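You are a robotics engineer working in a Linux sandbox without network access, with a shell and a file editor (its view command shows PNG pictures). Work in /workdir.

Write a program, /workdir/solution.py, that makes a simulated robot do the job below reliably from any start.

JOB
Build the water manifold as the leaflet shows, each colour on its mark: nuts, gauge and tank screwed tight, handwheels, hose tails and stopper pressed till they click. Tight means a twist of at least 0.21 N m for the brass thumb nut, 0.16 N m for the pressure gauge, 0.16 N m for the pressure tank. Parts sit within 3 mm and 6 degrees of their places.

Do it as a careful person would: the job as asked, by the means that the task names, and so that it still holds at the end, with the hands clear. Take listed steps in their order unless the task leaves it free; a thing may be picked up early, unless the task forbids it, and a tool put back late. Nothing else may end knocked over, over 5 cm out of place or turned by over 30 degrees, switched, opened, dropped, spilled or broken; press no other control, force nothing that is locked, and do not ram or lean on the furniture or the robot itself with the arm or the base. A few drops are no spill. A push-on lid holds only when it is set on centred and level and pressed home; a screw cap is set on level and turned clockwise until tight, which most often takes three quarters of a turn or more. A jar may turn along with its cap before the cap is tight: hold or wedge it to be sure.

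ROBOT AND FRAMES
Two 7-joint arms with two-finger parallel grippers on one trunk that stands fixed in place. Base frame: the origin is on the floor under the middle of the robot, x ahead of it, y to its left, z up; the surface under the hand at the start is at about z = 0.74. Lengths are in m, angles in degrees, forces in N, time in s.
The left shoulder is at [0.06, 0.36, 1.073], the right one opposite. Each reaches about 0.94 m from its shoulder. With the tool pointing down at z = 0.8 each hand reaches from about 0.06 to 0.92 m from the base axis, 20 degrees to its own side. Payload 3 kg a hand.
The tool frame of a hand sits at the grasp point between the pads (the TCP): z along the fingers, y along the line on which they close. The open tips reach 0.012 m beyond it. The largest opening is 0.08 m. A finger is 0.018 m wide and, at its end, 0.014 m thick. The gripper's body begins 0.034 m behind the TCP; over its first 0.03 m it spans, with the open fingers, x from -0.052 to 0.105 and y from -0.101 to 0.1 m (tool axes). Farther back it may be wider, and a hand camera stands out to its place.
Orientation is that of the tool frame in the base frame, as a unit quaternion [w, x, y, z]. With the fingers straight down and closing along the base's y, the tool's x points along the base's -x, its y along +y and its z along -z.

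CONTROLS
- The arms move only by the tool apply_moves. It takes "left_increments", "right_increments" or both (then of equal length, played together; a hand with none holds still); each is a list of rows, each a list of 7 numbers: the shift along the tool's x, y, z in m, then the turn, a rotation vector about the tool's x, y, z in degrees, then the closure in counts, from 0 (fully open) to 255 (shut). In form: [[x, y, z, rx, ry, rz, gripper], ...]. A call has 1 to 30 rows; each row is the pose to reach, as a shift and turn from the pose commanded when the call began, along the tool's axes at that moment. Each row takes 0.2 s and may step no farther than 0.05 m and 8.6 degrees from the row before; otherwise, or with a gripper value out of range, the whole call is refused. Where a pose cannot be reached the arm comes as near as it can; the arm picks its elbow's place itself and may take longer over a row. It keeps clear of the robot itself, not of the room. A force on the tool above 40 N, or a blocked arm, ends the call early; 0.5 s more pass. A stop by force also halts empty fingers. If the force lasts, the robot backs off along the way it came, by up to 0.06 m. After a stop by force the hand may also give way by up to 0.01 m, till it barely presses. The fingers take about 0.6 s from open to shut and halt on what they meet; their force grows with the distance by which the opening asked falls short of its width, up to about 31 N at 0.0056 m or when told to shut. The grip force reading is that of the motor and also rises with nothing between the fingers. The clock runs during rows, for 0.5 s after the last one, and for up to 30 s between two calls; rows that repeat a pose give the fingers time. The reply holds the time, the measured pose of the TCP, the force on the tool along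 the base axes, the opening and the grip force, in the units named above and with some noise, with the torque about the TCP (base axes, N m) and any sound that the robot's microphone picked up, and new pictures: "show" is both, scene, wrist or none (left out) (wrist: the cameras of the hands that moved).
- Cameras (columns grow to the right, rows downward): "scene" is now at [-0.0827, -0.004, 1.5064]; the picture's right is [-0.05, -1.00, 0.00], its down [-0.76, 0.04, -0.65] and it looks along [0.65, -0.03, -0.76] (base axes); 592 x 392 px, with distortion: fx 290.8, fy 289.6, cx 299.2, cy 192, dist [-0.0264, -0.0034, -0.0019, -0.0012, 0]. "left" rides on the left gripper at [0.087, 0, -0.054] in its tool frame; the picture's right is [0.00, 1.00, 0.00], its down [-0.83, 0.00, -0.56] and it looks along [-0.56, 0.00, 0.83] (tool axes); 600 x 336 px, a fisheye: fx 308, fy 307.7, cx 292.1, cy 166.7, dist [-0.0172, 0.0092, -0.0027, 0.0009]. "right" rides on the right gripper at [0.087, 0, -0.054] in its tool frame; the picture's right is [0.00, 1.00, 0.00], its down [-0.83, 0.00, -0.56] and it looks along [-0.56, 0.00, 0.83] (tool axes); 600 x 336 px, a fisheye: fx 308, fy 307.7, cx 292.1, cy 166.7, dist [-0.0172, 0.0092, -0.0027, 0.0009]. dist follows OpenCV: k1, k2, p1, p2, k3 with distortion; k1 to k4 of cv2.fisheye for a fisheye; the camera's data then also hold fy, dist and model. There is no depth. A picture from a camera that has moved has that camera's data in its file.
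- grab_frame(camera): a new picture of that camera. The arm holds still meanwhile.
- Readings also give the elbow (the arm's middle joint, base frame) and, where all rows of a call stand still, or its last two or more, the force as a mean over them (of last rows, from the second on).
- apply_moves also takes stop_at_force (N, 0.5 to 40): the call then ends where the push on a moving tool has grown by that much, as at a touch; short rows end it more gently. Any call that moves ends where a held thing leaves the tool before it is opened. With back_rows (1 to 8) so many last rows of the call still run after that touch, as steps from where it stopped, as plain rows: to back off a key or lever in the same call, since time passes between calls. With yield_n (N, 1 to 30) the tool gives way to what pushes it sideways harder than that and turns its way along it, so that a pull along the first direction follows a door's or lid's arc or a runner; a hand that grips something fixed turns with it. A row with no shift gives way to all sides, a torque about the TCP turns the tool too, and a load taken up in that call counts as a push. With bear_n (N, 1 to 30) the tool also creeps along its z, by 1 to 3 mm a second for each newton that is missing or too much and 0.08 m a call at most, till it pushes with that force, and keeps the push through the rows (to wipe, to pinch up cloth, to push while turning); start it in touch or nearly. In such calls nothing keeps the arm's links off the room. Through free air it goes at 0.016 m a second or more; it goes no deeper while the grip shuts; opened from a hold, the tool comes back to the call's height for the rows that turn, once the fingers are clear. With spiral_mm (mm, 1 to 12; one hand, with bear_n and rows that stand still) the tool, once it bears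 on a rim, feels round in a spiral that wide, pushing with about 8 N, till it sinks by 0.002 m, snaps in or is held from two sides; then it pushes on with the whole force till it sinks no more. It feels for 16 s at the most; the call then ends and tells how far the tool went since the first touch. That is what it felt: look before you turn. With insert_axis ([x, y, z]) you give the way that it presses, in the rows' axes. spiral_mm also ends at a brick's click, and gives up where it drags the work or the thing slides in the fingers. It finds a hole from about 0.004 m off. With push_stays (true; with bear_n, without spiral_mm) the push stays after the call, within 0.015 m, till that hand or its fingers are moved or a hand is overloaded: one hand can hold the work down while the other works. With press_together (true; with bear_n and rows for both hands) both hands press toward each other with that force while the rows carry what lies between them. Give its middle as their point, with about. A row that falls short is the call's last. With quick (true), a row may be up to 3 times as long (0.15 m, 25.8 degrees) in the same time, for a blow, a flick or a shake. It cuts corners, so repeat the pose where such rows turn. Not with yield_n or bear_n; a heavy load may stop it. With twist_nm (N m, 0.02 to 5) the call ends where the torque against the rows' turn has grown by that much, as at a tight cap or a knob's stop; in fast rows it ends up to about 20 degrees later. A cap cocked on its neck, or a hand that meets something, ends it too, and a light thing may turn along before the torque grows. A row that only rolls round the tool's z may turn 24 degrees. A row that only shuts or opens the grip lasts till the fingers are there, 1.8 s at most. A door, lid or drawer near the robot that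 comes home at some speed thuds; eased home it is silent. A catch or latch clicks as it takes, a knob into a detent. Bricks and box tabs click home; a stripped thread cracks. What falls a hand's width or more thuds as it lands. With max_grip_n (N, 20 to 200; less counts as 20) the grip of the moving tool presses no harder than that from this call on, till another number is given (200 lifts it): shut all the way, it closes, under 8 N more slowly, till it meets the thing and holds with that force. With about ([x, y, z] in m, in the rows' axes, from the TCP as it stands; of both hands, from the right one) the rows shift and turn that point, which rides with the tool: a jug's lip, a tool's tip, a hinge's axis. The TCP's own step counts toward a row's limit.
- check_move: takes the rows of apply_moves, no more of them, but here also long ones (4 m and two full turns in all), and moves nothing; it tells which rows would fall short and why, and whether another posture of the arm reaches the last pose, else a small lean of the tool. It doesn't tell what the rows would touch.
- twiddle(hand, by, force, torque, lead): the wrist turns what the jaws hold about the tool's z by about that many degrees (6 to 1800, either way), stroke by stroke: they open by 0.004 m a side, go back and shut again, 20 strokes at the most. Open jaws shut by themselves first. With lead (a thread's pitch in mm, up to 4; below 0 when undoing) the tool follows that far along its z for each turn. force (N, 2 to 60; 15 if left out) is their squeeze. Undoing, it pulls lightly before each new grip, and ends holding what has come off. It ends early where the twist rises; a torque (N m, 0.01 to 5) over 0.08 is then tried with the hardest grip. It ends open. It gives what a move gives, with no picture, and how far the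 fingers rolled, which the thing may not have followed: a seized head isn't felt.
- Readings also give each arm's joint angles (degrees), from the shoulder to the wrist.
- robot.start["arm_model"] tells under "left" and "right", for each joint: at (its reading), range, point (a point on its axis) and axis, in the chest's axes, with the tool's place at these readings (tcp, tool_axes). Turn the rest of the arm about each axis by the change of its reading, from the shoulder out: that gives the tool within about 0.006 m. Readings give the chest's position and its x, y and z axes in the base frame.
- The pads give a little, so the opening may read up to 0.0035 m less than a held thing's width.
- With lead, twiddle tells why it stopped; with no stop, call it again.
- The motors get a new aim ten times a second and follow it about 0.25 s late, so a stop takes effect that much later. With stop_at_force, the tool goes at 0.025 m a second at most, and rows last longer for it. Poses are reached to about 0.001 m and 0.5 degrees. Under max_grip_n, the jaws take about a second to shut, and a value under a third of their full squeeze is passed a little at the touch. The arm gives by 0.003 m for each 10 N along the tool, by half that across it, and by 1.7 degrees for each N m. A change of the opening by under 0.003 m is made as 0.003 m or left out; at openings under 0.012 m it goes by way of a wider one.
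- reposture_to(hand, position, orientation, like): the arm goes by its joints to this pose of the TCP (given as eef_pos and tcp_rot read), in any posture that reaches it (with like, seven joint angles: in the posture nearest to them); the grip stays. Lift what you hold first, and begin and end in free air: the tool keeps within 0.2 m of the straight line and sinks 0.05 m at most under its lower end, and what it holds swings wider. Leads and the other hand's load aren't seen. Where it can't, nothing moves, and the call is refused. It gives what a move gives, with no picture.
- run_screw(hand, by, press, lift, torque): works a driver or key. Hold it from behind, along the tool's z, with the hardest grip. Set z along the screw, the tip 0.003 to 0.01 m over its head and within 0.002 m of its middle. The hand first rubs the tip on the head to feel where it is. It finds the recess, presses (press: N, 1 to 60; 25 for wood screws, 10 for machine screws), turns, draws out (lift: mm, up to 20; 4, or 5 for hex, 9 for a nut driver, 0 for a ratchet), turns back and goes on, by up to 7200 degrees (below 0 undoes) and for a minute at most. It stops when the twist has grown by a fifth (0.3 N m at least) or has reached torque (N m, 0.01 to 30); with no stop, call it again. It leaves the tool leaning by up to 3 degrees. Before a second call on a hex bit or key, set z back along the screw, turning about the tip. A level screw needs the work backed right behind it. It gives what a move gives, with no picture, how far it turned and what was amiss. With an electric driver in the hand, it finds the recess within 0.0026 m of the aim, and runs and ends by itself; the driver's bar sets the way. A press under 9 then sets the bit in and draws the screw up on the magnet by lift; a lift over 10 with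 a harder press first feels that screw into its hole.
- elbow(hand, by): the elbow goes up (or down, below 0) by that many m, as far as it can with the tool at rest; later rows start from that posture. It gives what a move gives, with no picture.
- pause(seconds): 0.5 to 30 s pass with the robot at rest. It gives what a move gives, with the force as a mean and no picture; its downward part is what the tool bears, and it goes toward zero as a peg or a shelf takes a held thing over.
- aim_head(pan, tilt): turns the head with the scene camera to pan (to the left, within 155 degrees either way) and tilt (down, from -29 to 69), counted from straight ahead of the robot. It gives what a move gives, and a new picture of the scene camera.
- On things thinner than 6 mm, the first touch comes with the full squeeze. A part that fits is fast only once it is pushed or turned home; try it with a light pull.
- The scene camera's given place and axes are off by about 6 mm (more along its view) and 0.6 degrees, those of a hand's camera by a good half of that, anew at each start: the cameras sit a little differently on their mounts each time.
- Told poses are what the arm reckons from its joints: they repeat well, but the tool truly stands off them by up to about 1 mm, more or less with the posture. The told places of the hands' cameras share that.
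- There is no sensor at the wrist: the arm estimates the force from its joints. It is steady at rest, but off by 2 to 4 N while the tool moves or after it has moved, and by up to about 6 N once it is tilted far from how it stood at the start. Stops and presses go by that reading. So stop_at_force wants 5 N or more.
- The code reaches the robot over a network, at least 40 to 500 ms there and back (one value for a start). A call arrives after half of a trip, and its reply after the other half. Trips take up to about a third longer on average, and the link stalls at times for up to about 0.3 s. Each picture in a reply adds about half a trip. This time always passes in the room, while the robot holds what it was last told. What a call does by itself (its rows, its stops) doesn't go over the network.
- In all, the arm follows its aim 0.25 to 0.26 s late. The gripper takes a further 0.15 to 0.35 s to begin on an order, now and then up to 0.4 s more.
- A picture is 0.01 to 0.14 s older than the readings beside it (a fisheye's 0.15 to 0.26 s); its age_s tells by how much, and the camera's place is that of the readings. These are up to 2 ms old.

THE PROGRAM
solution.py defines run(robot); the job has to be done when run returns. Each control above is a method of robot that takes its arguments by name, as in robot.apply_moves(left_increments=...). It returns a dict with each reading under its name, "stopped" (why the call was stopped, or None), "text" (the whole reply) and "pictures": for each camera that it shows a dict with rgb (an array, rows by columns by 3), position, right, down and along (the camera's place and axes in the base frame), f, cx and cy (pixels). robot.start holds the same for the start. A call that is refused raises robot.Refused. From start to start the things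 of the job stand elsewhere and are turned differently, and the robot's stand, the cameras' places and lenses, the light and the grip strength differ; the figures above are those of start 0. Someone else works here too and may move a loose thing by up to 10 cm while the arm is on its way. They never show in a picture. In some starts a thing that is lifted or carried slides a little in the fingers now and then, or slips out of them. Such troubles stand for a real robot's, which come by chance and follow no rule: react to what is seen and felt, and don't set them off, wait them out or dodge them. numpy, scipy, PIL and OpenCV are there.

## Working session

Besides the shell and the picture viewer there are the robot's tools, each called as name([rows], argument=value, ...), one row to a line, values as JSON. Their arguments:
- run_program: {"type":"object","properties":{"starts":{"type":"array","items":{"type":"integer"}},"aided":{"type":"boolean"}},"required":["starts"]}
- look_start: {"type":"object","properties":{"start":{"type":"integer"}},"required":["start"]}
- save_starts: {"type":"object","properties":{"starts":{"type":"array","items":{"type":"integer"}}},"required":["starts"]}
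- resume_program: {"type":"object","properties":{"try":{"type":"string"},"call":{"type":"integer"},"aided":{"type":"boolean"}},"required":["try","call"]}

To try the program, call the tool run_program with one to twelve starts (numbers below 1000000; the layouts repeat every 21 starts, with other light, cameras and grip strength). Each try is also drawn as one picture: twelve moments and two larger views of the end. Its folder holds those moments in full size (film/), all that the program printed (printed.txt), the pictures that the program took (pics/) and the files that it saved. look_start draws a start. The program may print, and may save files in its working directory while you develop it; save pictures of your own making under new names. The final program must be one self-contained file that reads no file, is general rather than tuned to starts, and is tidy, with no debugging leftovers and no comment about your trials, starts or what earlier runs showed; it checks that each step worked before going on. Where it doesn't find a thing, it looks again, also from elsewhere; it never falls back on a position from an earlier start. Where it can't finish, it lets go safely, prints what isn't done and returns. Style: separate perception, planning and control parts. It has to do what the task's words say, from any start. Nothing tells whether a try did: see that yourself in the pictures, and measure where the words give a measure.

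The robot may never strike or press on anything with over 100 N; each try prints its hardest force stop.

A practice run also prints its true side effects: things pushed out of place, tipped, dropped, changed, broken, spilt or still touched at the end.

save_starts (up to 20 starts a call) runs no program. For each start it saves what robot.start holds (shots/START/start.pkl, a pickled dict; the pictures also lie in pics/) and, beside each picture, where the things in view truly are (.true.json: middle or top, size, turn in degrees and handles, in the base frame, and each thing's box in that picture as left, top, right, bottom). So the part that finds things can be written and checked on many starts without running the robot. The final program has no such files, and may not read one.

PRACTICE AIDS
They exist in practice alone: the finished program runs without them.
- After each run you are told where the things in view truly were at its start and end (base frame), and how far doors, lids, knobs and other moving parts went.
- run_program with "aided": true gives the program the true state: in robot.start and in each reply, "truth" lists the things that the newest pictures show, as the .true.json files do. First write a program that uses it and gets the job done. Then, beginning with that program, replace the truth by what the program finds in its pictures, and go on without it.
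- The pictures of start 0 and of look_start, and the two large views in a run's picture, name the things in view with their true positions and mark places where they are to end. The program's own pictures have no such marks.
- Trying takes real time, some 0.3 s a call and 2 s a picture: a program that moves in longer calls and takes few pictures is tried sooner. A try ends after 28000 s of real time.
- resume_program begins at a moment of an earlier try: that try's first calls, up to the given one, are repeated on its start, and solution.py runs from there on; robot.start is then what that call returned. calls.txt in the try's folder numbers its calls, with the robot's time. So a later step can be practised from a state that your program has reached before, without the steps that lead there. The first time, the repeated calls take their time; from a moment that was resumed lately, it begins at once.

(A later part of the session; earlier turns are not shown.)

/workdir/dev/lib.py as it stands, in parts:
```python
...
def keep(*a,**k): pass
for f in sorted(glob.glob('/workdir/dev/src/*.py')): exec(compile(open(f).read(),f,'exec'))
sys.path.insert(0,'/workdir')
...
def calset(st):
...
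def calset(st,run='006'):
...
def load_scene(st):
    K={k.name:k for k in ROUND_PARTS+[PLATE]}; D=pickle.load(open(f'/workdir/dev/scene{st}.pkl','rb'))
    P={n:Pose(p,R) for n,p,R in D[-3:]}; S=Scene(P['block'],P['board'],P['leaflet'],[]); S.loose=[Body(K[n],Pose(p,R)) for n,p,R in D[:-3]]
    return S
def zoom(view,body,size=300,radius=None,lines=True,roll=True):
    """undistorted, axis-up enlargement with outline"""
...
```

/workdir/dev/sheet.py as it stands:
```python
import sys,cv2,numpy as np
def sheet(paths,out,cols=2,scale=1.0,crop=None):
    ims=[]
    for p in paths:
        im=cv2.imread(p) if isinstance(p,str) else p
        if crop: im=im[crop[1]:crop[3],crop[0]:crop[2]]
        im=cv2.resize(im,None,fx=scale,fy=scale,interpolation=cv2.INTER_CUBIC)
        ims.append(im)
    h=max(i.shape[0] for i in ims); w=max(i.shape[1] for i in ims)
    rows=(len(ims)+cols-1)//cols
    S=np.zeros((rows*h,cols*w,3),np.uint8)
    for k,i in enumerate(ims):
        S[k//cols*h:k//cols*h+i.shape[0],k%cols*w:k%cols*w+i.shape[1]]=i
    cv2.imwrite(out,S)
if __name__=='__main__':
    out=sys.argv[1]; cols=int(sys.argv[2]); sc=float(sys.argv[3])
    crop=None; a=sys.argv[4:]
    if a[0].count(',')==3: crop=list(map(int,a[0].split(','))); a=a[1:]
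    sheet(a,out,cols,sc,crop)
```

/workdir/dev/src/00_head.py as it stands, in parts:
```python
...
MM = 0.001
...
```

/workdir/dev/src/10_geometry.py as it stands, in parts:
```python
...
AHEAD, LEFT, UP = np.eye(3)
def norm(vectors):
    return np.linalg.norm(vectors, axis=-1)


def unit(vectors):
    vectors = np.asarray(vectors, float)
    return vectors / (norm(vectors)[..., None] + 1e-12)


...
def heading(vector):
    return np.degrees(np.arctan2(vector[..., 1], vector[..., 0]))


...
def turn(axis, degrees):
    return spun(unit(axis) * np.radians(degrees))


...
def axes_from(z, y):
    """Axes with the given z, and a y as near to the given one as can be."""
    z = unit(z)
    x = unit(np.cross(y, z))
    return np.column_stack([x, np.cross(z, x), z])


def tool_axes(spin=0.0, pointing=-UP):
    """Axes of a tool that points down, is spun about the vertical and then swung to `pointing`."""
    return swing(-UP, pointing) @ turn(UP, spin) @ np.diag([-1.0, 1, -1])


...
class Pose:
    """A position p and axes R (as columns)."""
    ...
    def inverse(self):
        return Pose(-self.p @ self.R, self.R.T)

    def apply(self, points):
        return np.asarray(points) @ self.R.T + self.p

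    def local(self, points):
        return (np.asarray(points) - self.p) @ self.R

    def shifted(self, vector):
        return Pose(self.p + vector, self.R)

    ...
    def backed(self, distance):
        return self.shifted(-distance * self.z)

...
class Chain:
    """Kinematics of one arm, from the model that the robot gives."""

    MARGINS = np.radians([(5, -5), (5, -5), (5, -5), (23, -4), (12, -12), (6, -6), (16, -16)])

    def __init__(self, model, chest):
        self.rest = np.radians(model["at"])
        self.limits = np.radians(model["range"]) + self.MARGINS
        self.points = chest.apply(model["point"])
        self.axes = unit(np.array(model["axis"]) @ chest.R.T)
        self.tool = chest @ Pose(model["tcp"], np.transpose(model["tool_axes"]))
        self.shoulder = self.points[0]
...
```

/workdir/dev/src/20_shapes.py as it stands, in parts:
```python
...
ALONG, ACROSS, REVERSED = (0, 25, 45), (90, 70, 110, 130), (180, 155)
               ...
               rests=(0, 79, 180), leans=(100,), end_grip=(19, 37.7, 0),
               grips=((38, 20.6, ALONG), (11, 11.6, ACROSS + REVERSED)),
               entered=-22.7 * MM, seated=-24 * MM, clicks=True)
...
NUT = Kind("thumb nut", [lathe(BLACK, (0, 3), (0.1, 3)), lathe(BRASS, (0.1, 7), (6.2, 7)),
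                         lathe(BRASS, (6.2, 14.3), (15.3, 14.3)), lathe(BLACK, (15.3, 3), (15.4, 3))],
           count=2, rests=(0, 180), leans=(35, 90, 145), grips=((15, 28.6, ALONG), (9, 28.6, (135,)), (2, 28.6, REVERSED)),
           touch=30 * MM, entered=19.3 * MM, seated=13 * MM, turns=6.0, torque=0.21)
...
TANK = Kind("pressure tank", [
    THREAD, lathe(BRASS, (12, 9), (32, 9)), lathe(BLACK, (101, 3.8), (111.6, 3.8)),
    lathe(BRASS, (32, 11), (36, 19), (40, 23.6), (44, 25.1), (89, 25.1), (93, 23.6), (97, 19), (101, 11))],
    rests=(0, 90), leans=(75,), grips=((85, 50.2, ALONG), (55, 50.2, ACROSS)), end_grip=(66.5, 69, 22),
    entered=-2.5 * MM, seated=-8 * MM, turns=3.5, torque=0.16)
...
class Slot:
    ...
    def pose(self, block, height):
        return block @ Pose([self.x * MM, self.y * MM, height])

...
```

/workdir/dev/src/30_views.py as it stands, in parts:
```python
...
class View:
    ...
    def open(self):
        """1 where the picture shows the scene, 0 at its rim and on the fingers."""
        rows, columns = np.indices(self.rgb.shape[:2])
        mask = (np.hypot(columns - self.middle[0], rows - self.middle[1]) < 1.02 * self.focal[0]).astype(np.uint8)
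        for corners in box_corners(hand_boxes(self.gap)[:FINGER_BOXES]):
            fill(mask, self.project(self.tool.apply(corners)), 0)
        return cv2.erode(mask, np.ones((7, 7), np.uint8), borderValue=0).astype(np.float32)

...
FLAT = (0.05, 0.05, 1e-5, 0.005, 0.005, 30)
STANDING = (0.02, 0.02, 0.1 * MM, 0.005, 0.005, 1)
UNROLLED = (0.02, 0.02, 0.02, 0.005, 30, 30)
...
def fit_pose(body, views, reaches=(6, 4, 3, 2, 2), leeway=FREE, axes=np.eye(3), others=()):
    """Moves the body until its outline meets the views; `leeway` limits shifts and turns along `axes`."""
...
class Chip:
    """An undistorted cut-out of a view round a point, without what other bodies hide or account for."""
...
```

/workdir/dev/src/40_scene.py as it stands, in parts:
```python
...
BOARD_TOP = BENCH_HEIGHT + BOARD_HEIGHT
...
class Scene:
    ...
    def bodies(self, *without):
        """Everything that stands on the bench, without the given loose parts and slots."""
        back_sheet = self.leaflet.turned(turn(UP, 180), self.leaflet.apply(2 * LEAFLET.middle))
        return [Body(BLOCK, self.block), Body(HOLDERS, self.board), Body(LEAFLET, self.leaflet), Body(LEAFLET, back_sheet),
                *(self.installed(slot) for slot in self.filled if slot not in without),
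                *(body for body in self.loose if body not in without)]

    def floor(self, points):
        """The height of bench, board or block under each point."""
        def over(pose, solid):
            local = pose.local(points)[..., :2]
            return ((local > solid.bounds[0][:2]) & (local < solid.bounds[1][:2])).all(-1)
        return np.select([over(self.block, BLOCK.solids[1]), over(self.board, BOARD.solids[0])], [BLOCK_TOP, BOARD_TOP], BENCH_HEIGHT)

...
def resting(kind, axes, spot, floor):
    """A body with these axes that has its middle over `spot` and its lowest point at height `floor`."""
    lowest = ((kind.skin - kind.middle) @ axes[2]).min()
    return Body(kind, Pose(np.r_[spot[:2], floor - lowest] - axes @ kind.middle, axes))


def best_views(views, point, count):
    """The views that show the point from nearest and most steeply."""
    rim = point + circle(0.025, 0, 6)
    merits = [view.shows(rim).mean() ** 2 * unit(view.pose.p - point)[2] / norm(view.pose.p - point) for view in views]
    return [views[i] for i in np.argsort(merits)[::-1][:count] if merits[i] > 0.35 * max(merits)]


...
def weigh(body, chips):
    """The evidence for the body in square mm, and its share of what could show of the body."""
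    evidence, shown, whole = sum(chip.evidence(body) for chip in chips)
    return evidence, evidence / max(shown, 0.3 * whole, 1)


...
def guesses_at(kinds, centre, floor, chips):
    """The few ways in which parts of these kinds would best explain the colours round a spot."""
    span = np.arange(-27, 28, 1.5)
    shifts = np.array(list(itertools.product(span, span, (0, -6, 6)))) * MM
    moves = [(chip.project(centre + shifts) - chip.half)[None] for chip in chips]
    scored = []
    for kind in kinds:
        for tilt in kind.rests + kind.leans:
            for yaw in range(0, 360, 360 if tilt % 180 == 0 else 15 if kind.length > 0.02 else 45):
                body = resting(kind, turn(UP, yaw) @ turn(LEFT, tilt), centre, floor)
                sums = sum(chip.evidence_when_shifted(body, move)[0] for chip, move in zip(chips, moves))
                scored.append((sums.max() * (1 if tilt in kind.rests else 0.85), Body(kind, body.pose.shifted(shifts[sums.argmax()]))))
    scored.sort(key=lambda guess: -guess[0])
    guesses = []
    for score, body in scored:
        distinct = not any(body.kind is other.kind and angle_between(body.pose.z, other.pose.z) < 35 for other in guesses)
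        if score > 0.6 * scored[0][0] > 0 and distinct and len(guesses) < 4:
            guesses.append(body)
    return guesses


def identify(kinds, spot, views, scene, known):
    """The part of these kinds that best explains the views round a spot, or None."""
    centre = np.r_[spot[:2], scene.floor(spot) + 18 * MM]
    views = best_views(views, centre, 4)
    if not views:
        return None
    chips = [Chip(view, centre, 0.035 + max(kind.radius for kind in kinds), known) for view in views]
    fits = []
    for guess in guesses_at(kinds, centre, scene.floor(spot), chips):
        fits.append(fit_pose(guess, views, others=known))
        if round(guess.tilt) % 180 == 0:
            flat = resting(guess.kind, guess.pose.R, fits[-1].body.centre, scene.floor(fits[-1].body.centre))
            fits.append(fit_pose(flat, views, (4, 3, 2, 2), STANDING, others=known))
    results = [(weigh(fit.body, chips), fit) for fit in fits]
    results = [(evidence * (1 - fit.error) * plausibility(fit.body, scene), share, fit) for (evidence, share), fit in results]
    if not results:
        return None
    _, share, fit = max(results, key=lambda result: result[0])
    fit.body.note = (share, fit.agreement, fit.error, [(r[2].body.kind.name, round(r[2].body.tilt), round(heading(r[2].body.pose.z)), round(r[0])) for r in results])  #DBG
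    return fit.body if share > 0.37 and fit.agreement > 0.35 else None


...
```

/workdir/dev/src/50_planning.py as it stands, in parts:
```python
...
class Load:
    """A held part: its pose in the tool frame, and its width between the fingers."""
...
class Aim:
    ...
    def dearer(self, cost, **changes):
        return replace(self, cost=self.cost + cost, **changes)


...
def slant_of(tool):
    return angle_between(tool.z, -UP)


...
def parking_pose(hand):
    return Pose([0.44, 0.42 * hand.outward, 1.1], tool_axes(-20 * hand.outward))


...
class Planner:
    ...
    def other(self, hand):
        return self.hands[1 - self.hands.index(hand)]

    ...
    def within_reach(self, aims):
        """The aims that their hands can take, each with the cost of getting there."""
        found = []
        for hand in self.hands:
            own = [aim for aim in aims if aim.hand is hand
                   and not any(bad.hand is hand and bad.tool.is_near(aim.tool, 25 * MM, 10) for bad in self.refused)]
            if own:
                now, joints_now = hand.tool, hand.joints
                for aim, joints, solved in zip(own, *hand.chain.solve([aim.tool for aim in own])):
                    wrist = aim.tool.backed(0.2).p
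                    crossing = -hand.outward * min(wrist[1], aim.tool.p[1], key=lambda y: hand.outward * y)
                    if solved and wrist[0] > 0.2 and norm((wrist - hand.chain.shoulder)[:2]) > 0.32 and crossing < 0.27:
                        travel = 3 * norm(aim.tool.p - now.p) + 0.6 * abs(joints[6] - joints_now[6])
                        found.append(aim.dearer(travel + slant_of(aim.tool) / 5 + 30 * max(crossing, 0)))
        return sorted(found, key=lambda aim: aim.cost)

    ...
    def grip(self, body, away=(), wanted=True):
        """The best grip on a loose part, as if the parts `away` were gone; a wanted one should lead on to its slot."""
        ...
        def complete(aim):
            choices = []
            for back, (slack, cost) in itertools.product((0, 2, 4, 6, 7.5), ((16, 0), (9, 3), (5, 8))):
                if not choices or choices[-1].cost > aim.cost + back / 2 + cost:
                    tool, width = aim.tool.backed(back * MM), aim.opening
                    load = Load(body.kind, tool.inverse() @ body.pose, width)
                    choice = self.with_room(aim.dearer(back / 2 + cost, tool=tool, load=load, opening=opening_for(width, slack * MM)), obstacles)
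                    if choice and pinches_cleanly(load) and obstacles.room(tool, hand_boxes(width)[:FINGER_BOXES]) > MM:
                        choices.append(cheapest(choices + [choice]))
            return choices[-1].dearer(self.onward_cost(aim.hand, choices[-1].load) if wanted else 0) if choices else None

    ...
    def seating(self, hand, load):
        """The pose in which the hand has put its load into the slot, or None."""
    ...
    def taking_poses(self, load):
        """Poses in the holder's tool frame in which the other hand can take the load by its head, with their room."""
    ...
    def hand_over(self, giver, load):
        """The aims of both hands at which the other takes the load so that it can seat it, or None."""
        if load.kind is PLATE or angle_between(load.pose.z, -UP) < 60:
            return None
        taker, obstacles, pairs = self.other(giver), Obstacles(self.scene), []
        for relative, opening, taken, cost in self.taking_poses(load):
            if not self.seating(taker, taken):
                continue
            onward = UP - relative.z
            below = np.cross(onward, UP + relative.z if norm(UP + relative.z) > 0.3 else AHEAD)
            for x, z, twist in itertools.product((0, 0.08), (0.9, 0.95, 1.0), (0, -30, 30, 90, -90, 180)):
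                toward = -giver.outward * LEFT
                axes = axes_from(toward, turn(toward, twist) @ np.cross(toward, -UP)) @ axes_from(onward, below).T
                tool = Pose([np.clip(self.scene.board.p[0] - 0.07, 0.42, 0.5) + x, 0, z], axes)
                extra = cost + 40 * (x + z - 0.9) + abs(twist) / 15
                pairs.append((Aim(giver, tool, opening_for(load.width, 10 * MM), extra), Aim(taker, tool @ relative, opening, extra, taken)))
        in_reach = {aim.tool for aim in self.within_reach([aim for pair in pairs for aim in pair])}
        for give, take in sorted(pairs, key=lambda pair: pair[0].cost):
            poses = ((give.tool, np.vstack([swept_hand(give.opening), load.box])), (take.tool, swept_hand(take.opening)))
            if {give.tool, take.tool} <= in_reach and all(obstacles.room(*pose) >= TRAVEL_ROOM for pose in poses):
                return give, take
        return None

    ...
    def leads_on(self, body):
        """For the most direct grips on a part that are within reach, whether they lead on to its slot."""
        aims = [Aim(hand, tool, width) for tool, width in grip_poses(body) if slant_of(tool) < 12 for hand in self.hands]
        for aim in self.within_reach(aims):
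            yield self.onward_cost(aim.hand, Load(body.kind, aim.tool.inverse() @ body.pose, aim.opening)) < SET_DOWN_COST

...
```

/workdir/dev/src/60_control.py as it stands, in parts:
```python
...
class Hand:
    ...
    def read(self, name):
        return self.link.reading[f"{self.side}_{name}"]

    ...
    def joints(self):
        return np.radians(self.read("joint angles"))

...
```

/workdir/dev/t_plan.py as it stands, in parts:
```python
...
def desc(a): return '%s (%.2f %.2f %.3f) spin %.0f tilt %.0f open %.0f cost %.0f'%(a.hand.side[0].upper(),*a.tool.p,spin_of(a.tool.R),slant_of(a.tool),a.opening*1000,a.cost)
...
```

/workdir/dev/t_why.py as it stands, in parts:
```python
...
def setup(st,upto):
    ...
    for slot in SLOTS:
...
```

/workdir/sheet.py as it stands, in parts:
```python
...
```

```bash
cd /workdir; python3 - <<'E'
import re
def sub(f,a,b,n=1):
    p='dev/src/'+f; s=open(p).read(); assert s.count(a)>=1,(f,a); assert n==0 or s.count(a)==n,(f,a,s.count(a)); open(p,'w').write(s.replace(a,b))
sub('10_geometry.py','(23, -4)','(23, 5)')
sub('50_planning.py','''                    if solved and wrist[0] > 0.2 and norm((wrist - hand.chain.shoulder)[:2]) > 0.32 and crossing < 0.27:
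                        travel = 3 * norm(aim.tool.p - now.p) + 0.6 * abs(joints[6] - joints_now[6])
                        found.append(aim.dearer(travel + slant_of(aim.tool) / 5 + 30 * max(crossing, 0)))''',
'''                    cramping = 0.32 - norm((wrist - hand.chain.shoulder)[:2])
                    if solved and wrist[0] > 0.2 and cramping < 0.04 and crossing < 0.27:
                        travel = 3 * norm(aim.tool.p - now.p) + 0.6 * abs(joints[6] - joints_now[6])
                        found.append(aim.dearer(travel + slant_of(aim.tool) / 5 + 30 * max(crossing, 0) + 200 * max(cramping, 0)))''')
sub('50_planning.py','''itertools.product((0, 2, 4, 6, 7.5), ((16, 0), (9, 3), (5, 8))):
                if not choices or choices[-1].cost > aim.cost + back / 2 + cost:
                    tool, width = aim.tool.backed(back * MM), aim.opening''','''itertools.product((0, 2, 4, 6, 7.5, 9), ((16, 0), (9, 3), (5, 8))):
                cost += back ** 2 / 10
                if not choices or choices[-1].cost > aim.cost + cost:
                    tool, width = aim.tool.shifted(back * MM * UP), aim.opening''')
sub('50_planning.py','aim.dearer(back / 2 + cost, tool=tool','aim.dearer(cost, tool=tool')
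sub('50_planning.py','(0, 0.08), (0.9, 0.95, 1.0)','(0, 0.08), (0.95, 1.0, 1.05)')
sub('50_planning.py','40 * (x + z - 0.9)','40 * (x + z - 0.95)')
sub('20_shapes.py','(11, 11.6, ACROSS + REVERSED)),','(11, 11.6, ACROSS + REVERSED), (31, 20.6, ACROSS)),')
sub('40_scene.py','''        if round(guess.tilt) % 180 == 0:
            flat = resting(guess.kind, guess.pose.R, fits[-1].body.centre, scene.floor(fits[-1].body.centre))
            fits.append(fit_pose(flat, views, (4, 3, 2, 2), STANDING, others=known))''','''        if round(guess.tilt) in guess.kind.rests:
            free = fits[-1].body
            flat = resting(guess.kind, turn(UP, heading(free.pose.z)) @ turn(LEFT, guess.tilt), free.centre, scene.floor(free.centre))
            fits.append(fit_pose(flat, views, (4, 3, 2, 2), RESTING, others=known))''')
sub('30_views.py','STANDING = (0.02, 0.02, 0.1 * MM, 0.005, 0.005, 1)','RESTING = (0.02, 0.02, 0.1 * MM, 0.005, 0.005, 20)')
E
export OMP_NUM_THREADS=1; (python3 dev/t_det.py 0 1 3 4 5 6 > /tmp/d1.txt 2>&1 &  python3 dev/t_det.py 7 9 10 13 15 16 > /tmp/d2.txt 2>&1; wait); cat /tmp/d1.txt /tmp/d2.txt | grep -v '^block\|^board\|^leaflet\|^plate' | cut -c1-260
```

```text
== 0 t 21.5 missing [] min share 0.68 ag 0.54
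  pressure gauge   c=[0.72 0.07 0.76] tilt 0 yaw -124 sh 0.94 ag 0.54 er 0.59 [('gaug', 1, -126, 1863), ('gaug', 0, -124, 2288)]
== 1 t 18.3 missing [] min share 0.60 ag 0.59
== 3 t 23.4 missing [] min share 0.74 ag 0.67
== 4 t 21.1 missing [] min share 0.57 ag 0.56
== 5 t 18.6 missing [] min share 0.67 ag 0.64
  blue hose tail   d=[ 0.2 -2.1 -5.2] tilt 97/98 yaw -133/129 sh 0.98 ag 0.91 er 0.31 [('tail', 97, -133, 320), ('tail', 90, -135, 315), ('tail', 82, 47, 301), ('tail', 90, 45, 241), ('tail', 174, 26, 132), ('tail', 180, 22, 152), ('tail', 19, -140, 141), ('ta
== 6 t 26.2 missing [] min share 0.52 ag 0.58
== 7 t 23.3 missing [] min share 0.65 ag 0.64
== 9 t 19.2 missing [] min share 0.58 ag 0.58
== 10 t 17.4 missing [] min share 0.67 ag 0.61
== 13 t 18.4 missing [] min share 0.66 ag 0.67
== 15 t 22.0 missing [] min share 0.62 ag 0.53
  thumb nut        d=[ 0.4 -1.7  4.3] tilt 174/0 yaw 125/142 sh 0.89 ag 0.53 er 0.66 [('nut', 176, -88, 313), ('nut', 93, -37, 159), ('nut', 50, 6, 315), ('nut', 174, 125, 336), ('nut', 180, 125, 325)]
== 16 t 21.8 missing [] min share 0.64 ag 0.69
```

```bash
cd /workdir; cat > /tmp/t1.py <<'E'
exec(open('/workdir/dev/lib.py').read())
L,V,B,C=calset(15); S=load_scene(15)
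b=[b for b in S.loose if b.kind is NUT and b.tilt>100]; print([(x.centre,x.tilt) for x in b]); b=b[0]
print([t for t in L[0]['truth'] if 'nut' in t['name']])
vs=best_views(V,b.centre,4); ims=[zoom(v,b,300,0.04,False,False) for v in vs]+[zoom(v,b,300,0.04,True,False) for v in vs]
sheet(ims,'/workdir/v/a.png',4)
print(S.board.local(b.centre),S.floor(b.centre))
E
OMP_NUM_THREADS=1 python3 /tmp/t1.py
```

```text
[(array([ 0.31, -0.37,  0.75]), np.float64(174.21455894810356))]
[{'name': 'brass thumb nut', 'centre': [0.464, 0.091, 0.757], 'size': [0.029, 0.029, 0.016], 'yaw': -40.0, 'tilt': 0, 'foot_top_z': [0.749, 0.765]}, {'name': 'brass thumb nut', 'centre': [0.314, -0.37, 0.748], 'size': [0.029, 0.029, 0.016], 'yaw': 142.0, 'tilt': 0, 'foot_top_z': [0.74, 0.756]}]
[ 0.21 -0.18  0.  ] 0.74
```

View /workdir/v/a.png

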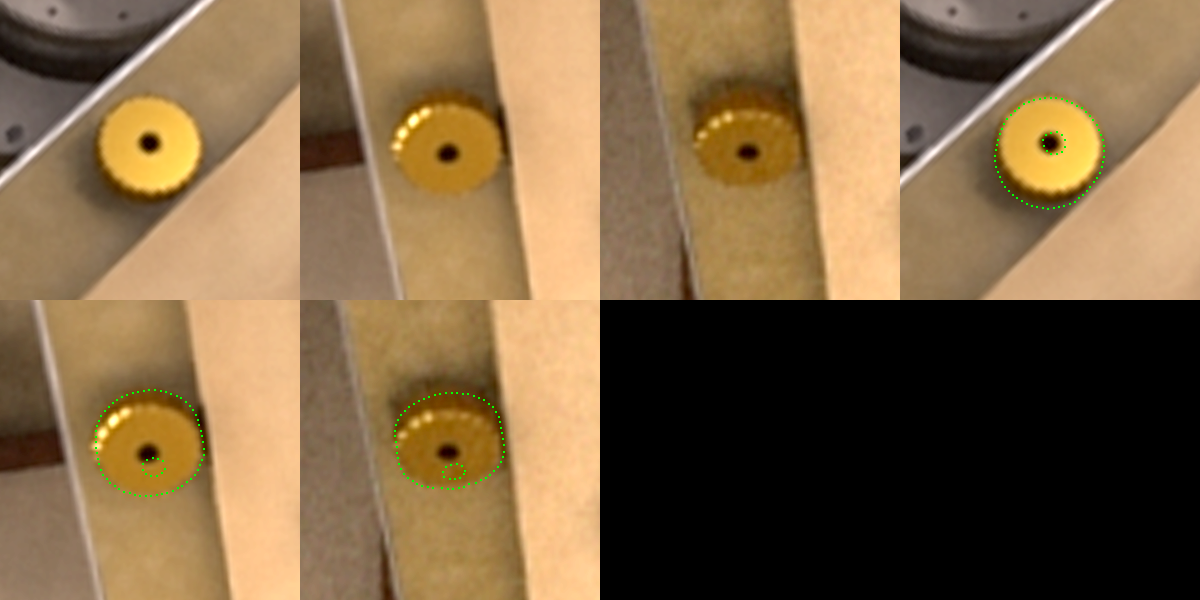

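```bash
cd /workdir; cat > dev/ed.py <<'E'
def sub(f,a,b,n=1):
    import glob
    p=glob.glob('/workdir/dev/src/'+f+'*')[0]; s=open(p).read(); assert s.count(a)>=1,('missing',f,a); assert n==0 or s.count(a)==n,(f,a,s.count(a)); open(p,'w').write(s.replace(a,b))
E
python3 - <<'E'
exec(open('/workdir/dev/ed.py').read())
sub('40','''        if score > 0.6 * scored[0][0] > 0 and distinct and len(guesses) < 4:
''','''        upright = body.kind is scored[0][1].kind and body.tilt < 1
        if score > 0.6 * scored[0][0] > 0 and (upright or distinct and len(guesses) < 4):
''')
E
export OMP_NUM_THREADS=1; (python3 dev/t_det.py 15 5 > /tmp/d1.txt 2>&1 &  python3 dev/t_plan.py q 3 16 9 > /tmp/d2.txt 2>&1; wait); cat /tmp/d1.txt /tmp/d2.txt | grep -v '^block\|^board\|^leaflet\|^plate' | cut -c1-460
```

```text
== 15 t 24.8 missing [] min share 0.62 ag 0.53
  thumb nut        d=[ 0.4 -1.7  4.3] tilt 174/0 yaw 125/142 sh 0.89 ag 0.53 er 0.66 [('nut', 176, -88, 313), ('nut', 93, -37, 159), ('nut', 50, 6, 315), ('nut', 174, 125, 336), ('nut', 180, 125, 325)]
== 5 t 24.3 missing [] min share 0.67 ag 0.64
  blue hose tail   d=[ 0.2 -2.1 -5.2] tilt 97/98 yaw -133/129 sh 0.98 ag 0.91 er 0.31 [('tail', 97, -133, 320), ('tail', 90, -135, 315), ('tail', 82, 47, 301), ('tail', 90, 45, 241), ('tail', 174, 26, 132), ('tail', 180, 22, 152), ('tail', 19, -140, 141), ('tail', 0, -141, 169)]
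== 3
  blue cartridge   2.0s pick  t81 slant 81 R (0.45 -0.41 0.755) spin -93 tilt 0 open 32 cost 32 | over R (0.42 0.00 0.950) spin 90 tilt 41 open 33 cost 0 > L (0.42 0.02 0.974) spin -90 tilt 41 open 25 cost 0 | seat L (0.43 0.07 0.820) spin -150 tilt 0 open 25 cost 0
  red cartridge    1.0s pick  t0 slant 25 L (0.32 0.43 0.796) spin -135 tilt 25 open 27 cost 21 | seat L (0.43 -0.04 0.822) spin -168 tilt 25 open 25 cost 8
    [(array([0.32, 0.04, 0.76]), np.float64(0.11979402921403355), np.float64(90.20201667822911))]
  keeper plate     11.9s NO GRIP
  blue hose tail   3.7s pick  t89 slant 110 R (0.31 -0.14 0.767) spin 127 tilt 21 open 28 cost 40 | over R (0.42 0.00 0.950) spin -90 tilt 55 open 22 cost 0 > L (0.42 0.04 0.965) spin -90 tilt 55 open 26 cost 0 | seat L (0.49 0.07 0.827) spin -170 tilt 0 open 26 cost 0
    [(array([0.31, 0.32, 0.76]), np.float64(80.62749301323626), np.float64(2.5777840241987215))]
  blanking stopper 0.8s NO GRIP
  red handwheel    1.4s pick  t18 slant 45 L (0.26 0.27 0.762) spin -3 tilt 28 open 49 cost 77 | rest t0 L (0.36 0.31 0.768) spin 45 tilt 45 open 43 cost 9 | pick  t0 slant 0 L (0.36 0.31 0.764) spin -0 tilt 0 open 49 cost 8 | seat L (0.43 -0.04 0.843) spin -47 tilt 0 open 47 cost 2
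      path leaves the reach [1 1 0 0 0 0 1 1 1 1 1 1 1 1 1 1]
   {'ho': 5, 'relay': 1, 'fail': ['keeper plate', 'blanking stopper'], 'rows': 520} 48s
== 16
      path leaves the reach [1 1 1 1 1 1 0 0 0]
      path leaves the reach [0 0 0 0 0 1 1 1 1 1 1 1 1 1 1]
  keeper plate     1.7s pick  t0 slant 7 R (0.31 -0.08 0.766) spin -90 tilt 7 open 37 cost 22 | seat R (0.41 0.03 0.815) spin 90 tilt 7 open 39 cost 13
      NO ROUTE
  thumb nut        1.3s pick  t0 slant 25 R (0.31 -0.41 0.766) spin -60 tilt 25 open 45 cost 18 | seat R (0.41 -0.16 0.835) spin 14 tilt 25 open 43 cost 6
  blue hose tail   4.7s pick  t91 slant 90 R (0.48 -0.31 0.764) spin 75 tilt 1 open 21 cost 32 | over R (0.42 0.00 0.950) spin 90 tilt 45 open 22 cost 0 > L (0.42 0.03 0.975) spin 90 tilt 45 open 26 cost 0 | seat L (0.47 0.05 0.827) spin 27 tilt 0 open 26 cost 1
  blue hose tail   2.6s pick  t89 slant 90 R (0.45 -0.39 0.763) spin -1 tilt 1 open 17 cost 41 | over R (0.42 0.00 0.950) spin 90 tilt 45 open 22 cost 0 > L (0.42 0.03 0.975) spin 90 tilt 45 open 26 cost 0 | seat L (0.47 0.00 0.827) spin 19 tilt 0 open 26 cost 0
  red hose tail    5.0s pick  t90 slant 70 L (0.26 0.18 0.764) spin -48 tilt 25 open 28 cost 33 | over L (0.42 0.00 0.950) spin -90 tilt 35 open 22 cost 6 > R (0.42 -0.03 0.982) spin 90 tilt 35 open 26 cost 6 | seat R (0.47 -0.05 0.830) spin 144 tilt 0 open 26 cost 1
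  blanking stopper 5.3s pick  t79 slant 110 L (0.27 0.37 0.766) spin -43 tilt 31 open 37 cost 86 | rest t79 L (0.44 0.37 0.766) spin -0 tilt 31 open 31 cost 7 | pick  t79 slant 79 L (0.46 0.37 0.764) spin 180 tilt 0 open 21 cost 39 | over L (0.42 0.00 0.950) spin -90 tilt 40 open 22 cost 10 > R (0.42 -0.02 0.967) spin 90 tilt 40 open 35 cost 10 | seat R (0.47 -0.10 0.817) spin 150 tilt 0 open 35 cost 1
      NO ROUTE
  blue handwheel   2.5s pick  t41 slant 25 R (0.50 -0.46 0.763) spin -75 tilt 18 open 49 cost 25 | seat R (0.41 -0.00 0.846) spin 50 tilt 25 open 47 cost 6
   {'ho': 7, 'relay': 1, 'fail': ['route', 'route'], 'rows': 578} 47s
== 9
  keeper plate     1.6s pick  t0 slant 7 R (0.48 -0.23 0.766) spin 91 tilt 7 open 37 cost 21 | seat R (0.59 -0.23 0.815) spin 91 tilt 7 open 46 cost 9
      path leaves the reach [1 1 1 1 1 1 1 1 1 1 1 0]
  red hose tail    5.6s pick  t90 slant 130 L (0.58 0.07 0.765) spin 58 tilt 40 open 36 cost 43 | over L (0.50 0.00 0.950) spin 90 tilt 65 open 30 cost 0 > R (0.50 -0.03 0.956) spin -0 tilt 65 open 26 cost 0 | seat R (0.65 -0.20 0.827) spin 68 tilt 0 open 26 cost 1
      path leaves the reach [0 0 0 0 0 0 1 1 1 1 1 1 1 1 1 1 1]
  blanking stopper 9.8s pick  t79 slant 79 L (0.71 0.29 0.755) spin -30 tilt 0 open 37 cost 69 | rest t79 L (0.51 0.13 0.764) spin -45 tilt 0 open 31 cost 1 | pick  t79 slant 90 L (0.52 0.12 0.766) spin 135 tilt 11 open 28 cost 37 | over L (0.50 0.00 0.950) spin -90 tilt 45 open 22 cost 3 > R (0.50 -0.03 0.964) spin -90 tilt 45 open 35 cost 3 | seat R (0.65 -0.25 0.817) spin -44 tilt 0 open 35 cost 1
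  red handwheel    1.2s pick  t40 slant 25 L (0.77 0.23 0.763) spin -12 tilt 17 open 49 cost 22 | seat L (0.58 -0.25 0.846) spin -59 tilt 25 open 47 cost 14
      path leaves the reach [1 1 1 1 1 0 0 0 1 1 1 1 1 1 1 1 1 1 1 1 1 1 1 1 1 1]
  pressure gauge   3.0s pick  t79 slant 110 R (0.78 -0.10 0.758) spin -176 tilt 31 open 33 cost 41 | over R (0.50 0.00 0.950) spin -90 tilt 55 open 27 cost 3 > L (0.50 0.03 0.960) spin -90 tilt 55 open 55 cost 3 | seat L (0.64 -0.04 0.844) spin -54 tilt 0 open 55 cost 3
  pressure tank    22.6s pick  t91 slant 91 R (0.74 -0.23 0.774) spin 132 tilt 0 open 66 cost 64 | rest t90 R (0.55 -0.45 0.774) spin 90 tilt 1 open 60 cost 61 | pick  t90 slant 90 R (0.55 -0.45 0.774) spin 90 tilt 0 open 66 cost 62 | rest t90 R (0.55 -0.45 0.774) spin 90 tilt 0 open 60 cost 60 | pick  t90 slant 90 R (0.55 -0.45 0.774) spin 90 tilt 0 open 66 cost 62 | rest t90 R (0.55 -0.45 0.774) spin 90 tilt 0 open 60 cost 60 | pick  t90 slant 90 R (0.55
   {'ho': 5, 'relay': 7, 'fail': ['pressure tank'], 'rows': 599} 63s
```

```bash
cd /workdir; export OMP_NUM_THREADS=1; cat > /tmp/t1.py <<'E'
exec(open('/workdir/dev/lib.py').read())
L,V,B,C=calset(15); S=load_scene(15)
b=[b for b in S.loose if b.kind is NUT and b.tilt>100][0]; S.loose.remove(b); known=S.bodies()
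for spot in (b.centre,b.centre+[0.01,0,0]):
    centre=np.r_[spot[:2],S.floor(spot)+0.018]; vs=best_views(V,centre,4); chips=[Chip(v,centre,0.035+NUT.radius,known) for v in vs]
    for g in guesses_at([NUT],centre,S.floor(spot),chips): print(round(g.tilt),g.centre*1000,weigh(g,chips))
    r=identify([NUT],spot,V,S,known); print(r.note)
E
python3 /tmp/t1.py & python3 dev/t_why.py "[(3,'plate',(0.32,0.04)),(3,'stopper',(0.31,0.32)),(9,'stopper',(0.71,0.29))]"; wait
```

```text
0 [ 314.42 -371.68  747.7 ] (np.float64(1365.1426277160645), np.float64(0.8581754692541659))
180 [ 314.42 -370.18  753.7 ] (np.float64(1367.3886795043945), np.float64(0.8657098319116141))
35 [ 312.92 -373.18  744.2 ] (np.float64(1367.531192779541), np.float64(0.8898852726725499))
35 [ 315.92 -373.18  744.2 ] (np.float64(1337.1757621765137), np.float64(0.8977346506723825))
(np.float64(0.918062172044716), 0.5818181818181818, np.float64(0.6022488643830378), [('thumb nut', 2, -171, 391), ('thumb nut', 0, -169, 394), ('thumb nut', 175, -50, 272), ('thumb nut', 180, -53, 256), ('thumb nut', 32, 30, 277), ('thumb nut', 2, 155, 404)])
0 [ 313.92 -370.18  747.7 ] (np.float64(1357.5799140930176), np.float64(0.8558423414297983))
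180 [ 313.92 -370.18  753.7 ] (np.float64(1359.7272262573242), np.float64(0.8670347369726282))
35 [ 315.42 -373.18  744.2 ] (np.float64(1336.2585411071777), np.float64(0.9053242148422613))
35 [ 312.42 -373.18  744.2 ] (np.float64(1367.3356704711914), np.float64(0.8820097858224102))
(np.float64(0.8623618864070224), 0.4520547945205479, np.float64(0.711471863019845), [('thumb nut', 1, 125, 381), ('thumb nut', 0, 128, 396), ('thumb nut', 175, -76, 274), ('thumb nut', 180, -81, 257), ('thumb nut', 4, 179, 382), ('thumb nut', 33, 28, 294)])
== 3 keeper plate [0.32 0.04 0.76] tilt 0 yaw 90 low 8.0 under []
  poses 60 in reach 40
   room 9.0 l 12 12 32 7.5 True 10.6
   room 9.0 r 12 12 32 7.5 True 10.6
   room 9.0 l 12 12 32 7.5 True 10.6
  -> None
== 3 blanking stopper [0.31 0.32 0.76] tilt 81 yaw 3 low -0.5 under []
  poses 320 in reach 47
   room 0.0 l 70 11 21 7.5 True 0.0
   room 0.0 l 45 36 21 7.5 True 0.0
   room 0.0 l 70 11 21 7.5 True 0.0
  -> None
== 9 blanking stopper [0.72 0.29 0.75] tilt 79 yaw 150 low -0.0 under []
  poses 312 in reach 115
   room 15.0 l 79 0 21 7.5 True 15.0
   room 15.0 l 90 11 21 7.5 True 15.0
   room 9.2 l 79 0 12 7.5 True 9.2
   room -102.5 l 70 30 12 0 False -13.5
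  -> L (0.71 0.29 0.755) spin -30 tilt 0 open 37 cost 69
```

View /workdir/v/a.png

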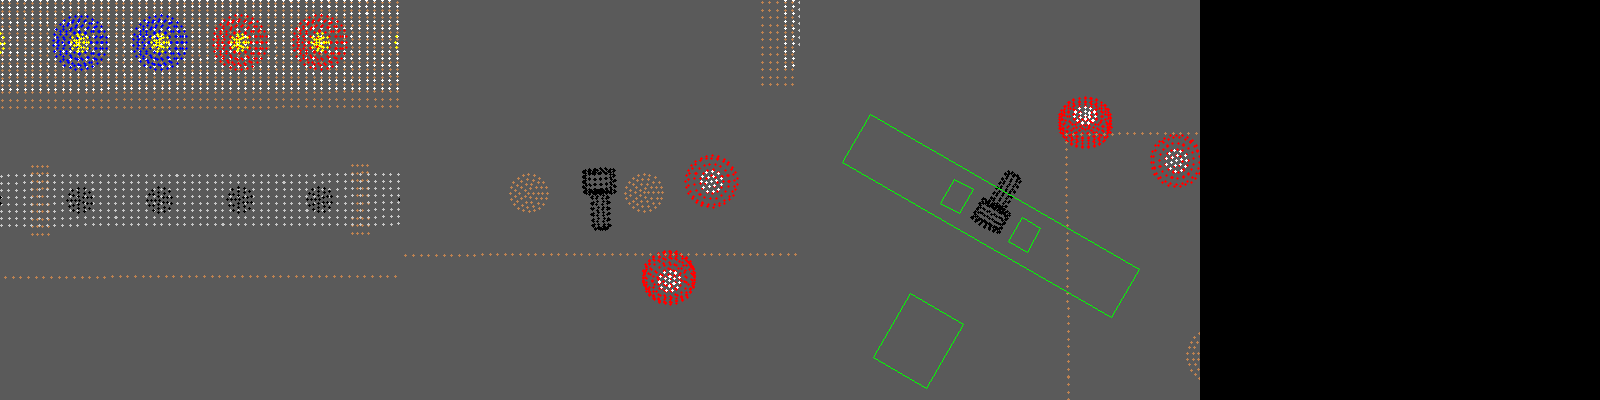

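```bash
cd /workdir; export OMP_NUM_THREADS=1; python3 - <<'E'
exec(open('/workdir/dev/ed.py').read())
sub('40','(0, -6, 6)','(0, -9, 8)')
sub('50','aim.tool.shifted(back * MM * UP), aim.opening','aim.tool.shifted(back * MM * unit(UP - aim.tool.y[2] * aim.tool.y)), aim.opening')
sub('50','crossing = -hand.outward * min(wrist[1], aim.tool.p[1], key=lambda y: hand.outward * y)','crossing = max(-hand.outward * wrist[1], -hand.outward * aim.tool.p[1] - 0.08)')
sub('50','crossing < 0.27','crossing < 0.28')
sub('50','Pose([0.44, 0.42 * hand.outward, 1.1], tool_axes(-20 * hand.outward))','Pose([0.54, 0.4 * hand.outward, 1.22], tool_axes(-20 * hand.outward))')
E
cat > /tmp/t2.py <<'E'
exec(open('/workdir/dev/t_why.py').read().split("if __name__=='__main__':\n    ims")[0])
S,H,P=setup(9,'tank'); b=S.loose[0]; a=P.grip(b); print(desc(a)); S.loose.remove(b)
for spot in ([-0.29,-0.055,0],[-0.36,-0.055,0],[-0.21,-0.055,0]):
  for yaw in (0,90,180,270):
    body=resting(TANK,S.board.R@turn(UP,yaw)@turn(LEFT,90),S.board.apply(spot),BOARD_TOP)
    t=time.time(); lo=list(P.leads_on(body)); g=P.grip(body); print(body.centre,yaw,lo,g and desc(g),round(time.time()-t,1))
for h in H:
    for flip in (1,-1):
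        load=Load(TANK,Pose([0,0,0.055],axes_from(turn(LEFT,-90)@-UP,flip*LEFT)).inverse(),0.0502)
        print(h.side,flip,[(round(o,3),round(c,1),bool(P.seating(P.other(h),l))) for t,o,l,c in P.taking_poses(load)],bool(P.hand_over(h,load)))
E
python3 /tmp/t2.py & python3 dev/t_det.py 15 | cut -c1-200; wait
```

```text
board 0.59
leaflet 0.81
plate 0.78 0.86 [ 0.38 -0.16  0.76] 0.026095037330101906
== 15 t 23.9 missing [] min share 0.62 ag 0.48
  thumb nut        d=[-2.4 -1.3 -1.6] tilt 49/0 yaw 4/142 sh 0.87 ag 0.48 er 0.68 [('nut', 178, 17, 302), ('nut', 96, -40, 158), ('nut', 49, 4, 327), ('nut', 84, 60, 230)]
R (0.74 -0.23 0.774) spin 132 tilt 0 open 66 cost 64
[0.54 0.11 0.77] 0 [True, False, False, False, False, False, False, False, False, False, False, False, False, False] L (0.54 0.11 0.774) spin -89 tilt 0 open 66 cost 26 7.0
[0.54 0.11 0.77] 90 [False, False, False, True, False, False, False, False, False, False] L (0.54 0.11 0.774) spin 1 tilt 0 open 66 cost 27 2.3
[0.54 0.11 0.77] 180 [False, False, False, False, False, False, False, False, False, False, False, False, False, False] L (0.54 0.11 0.774) spin -89 tilt 20 open 66 cost 31 1.2
[0.54 0.11 0.77] 270 [False, False, False, False, True, False, False, False, False, False] L (0.54 0.11 0.774) spin -179 tilt 0 open 66 cost 27 1.6
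[0.54 0.18 0.77] 0 [False, False, False, True, False, False, False, False, False, False, False, False, False, False] L (0.54 0.18 0.774) spin -89 tilt 0 open 66 cost 27 0.7
[0.54 0.18 0.77] 90 [False, False, False, True, False, False, False, False, False, False] L (0.54 0.18 0.774) spin 1 tilt 0 open 66 cost 27 0.7
[0.54 0.18 0.77] 180 [False, False, False, False, False, False, False, False, False, False, False, False, False, False] L (0.54 0.18 0.774) spin -89 tilt 20 open 66 cost 31 0.7
[0.54 0.18 0.77] 270 [False, False, False, False, True, False, False, False, False, False] L (0.54 0.18 0.774) spin -179 tilt 0 open 66 cost 28 0.7
[0.54 0.03 0.77] 0 [True, False, False, False, False, False, False, False, False, False, False, False, False, False] L (0.54 0.03 0.774) spin -89 tilt 0 open 66 cost 26 1.8
[0.54 0.03 0.77] 90 [False, False, False, True, False, False, False, False, False, False] L (0.54 0.03 0.776) spin 1 tilt 15 open 59 cost 32 2.7
[0.54 0.03 0.77] 180 [False, False, False, False, False, False, False, False, False, False, False, False, False, False] L (0.54 0.03 0.781) spin -87 tilt 25 open 66 cost 42 3.2
[0.54 0.03 0.77] 270 [False, False, False, False, False, True, False, False, False, False] L (0.54 0.03 0.776) spin -179 tilt 15 open 59 cost 34 3.7
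left 1 [(0.064, 0.0, True), (0.064, 3.0, True), (0.064, 0.0, True), (0.064, 3.0, True)] True
left -1 [] False
right 1 [(0.064, 0.0, False), (0.064, 3.0, False), (0.064, 0.0, False), (0.064, 3.0, False)] False
right -1 [] False
```

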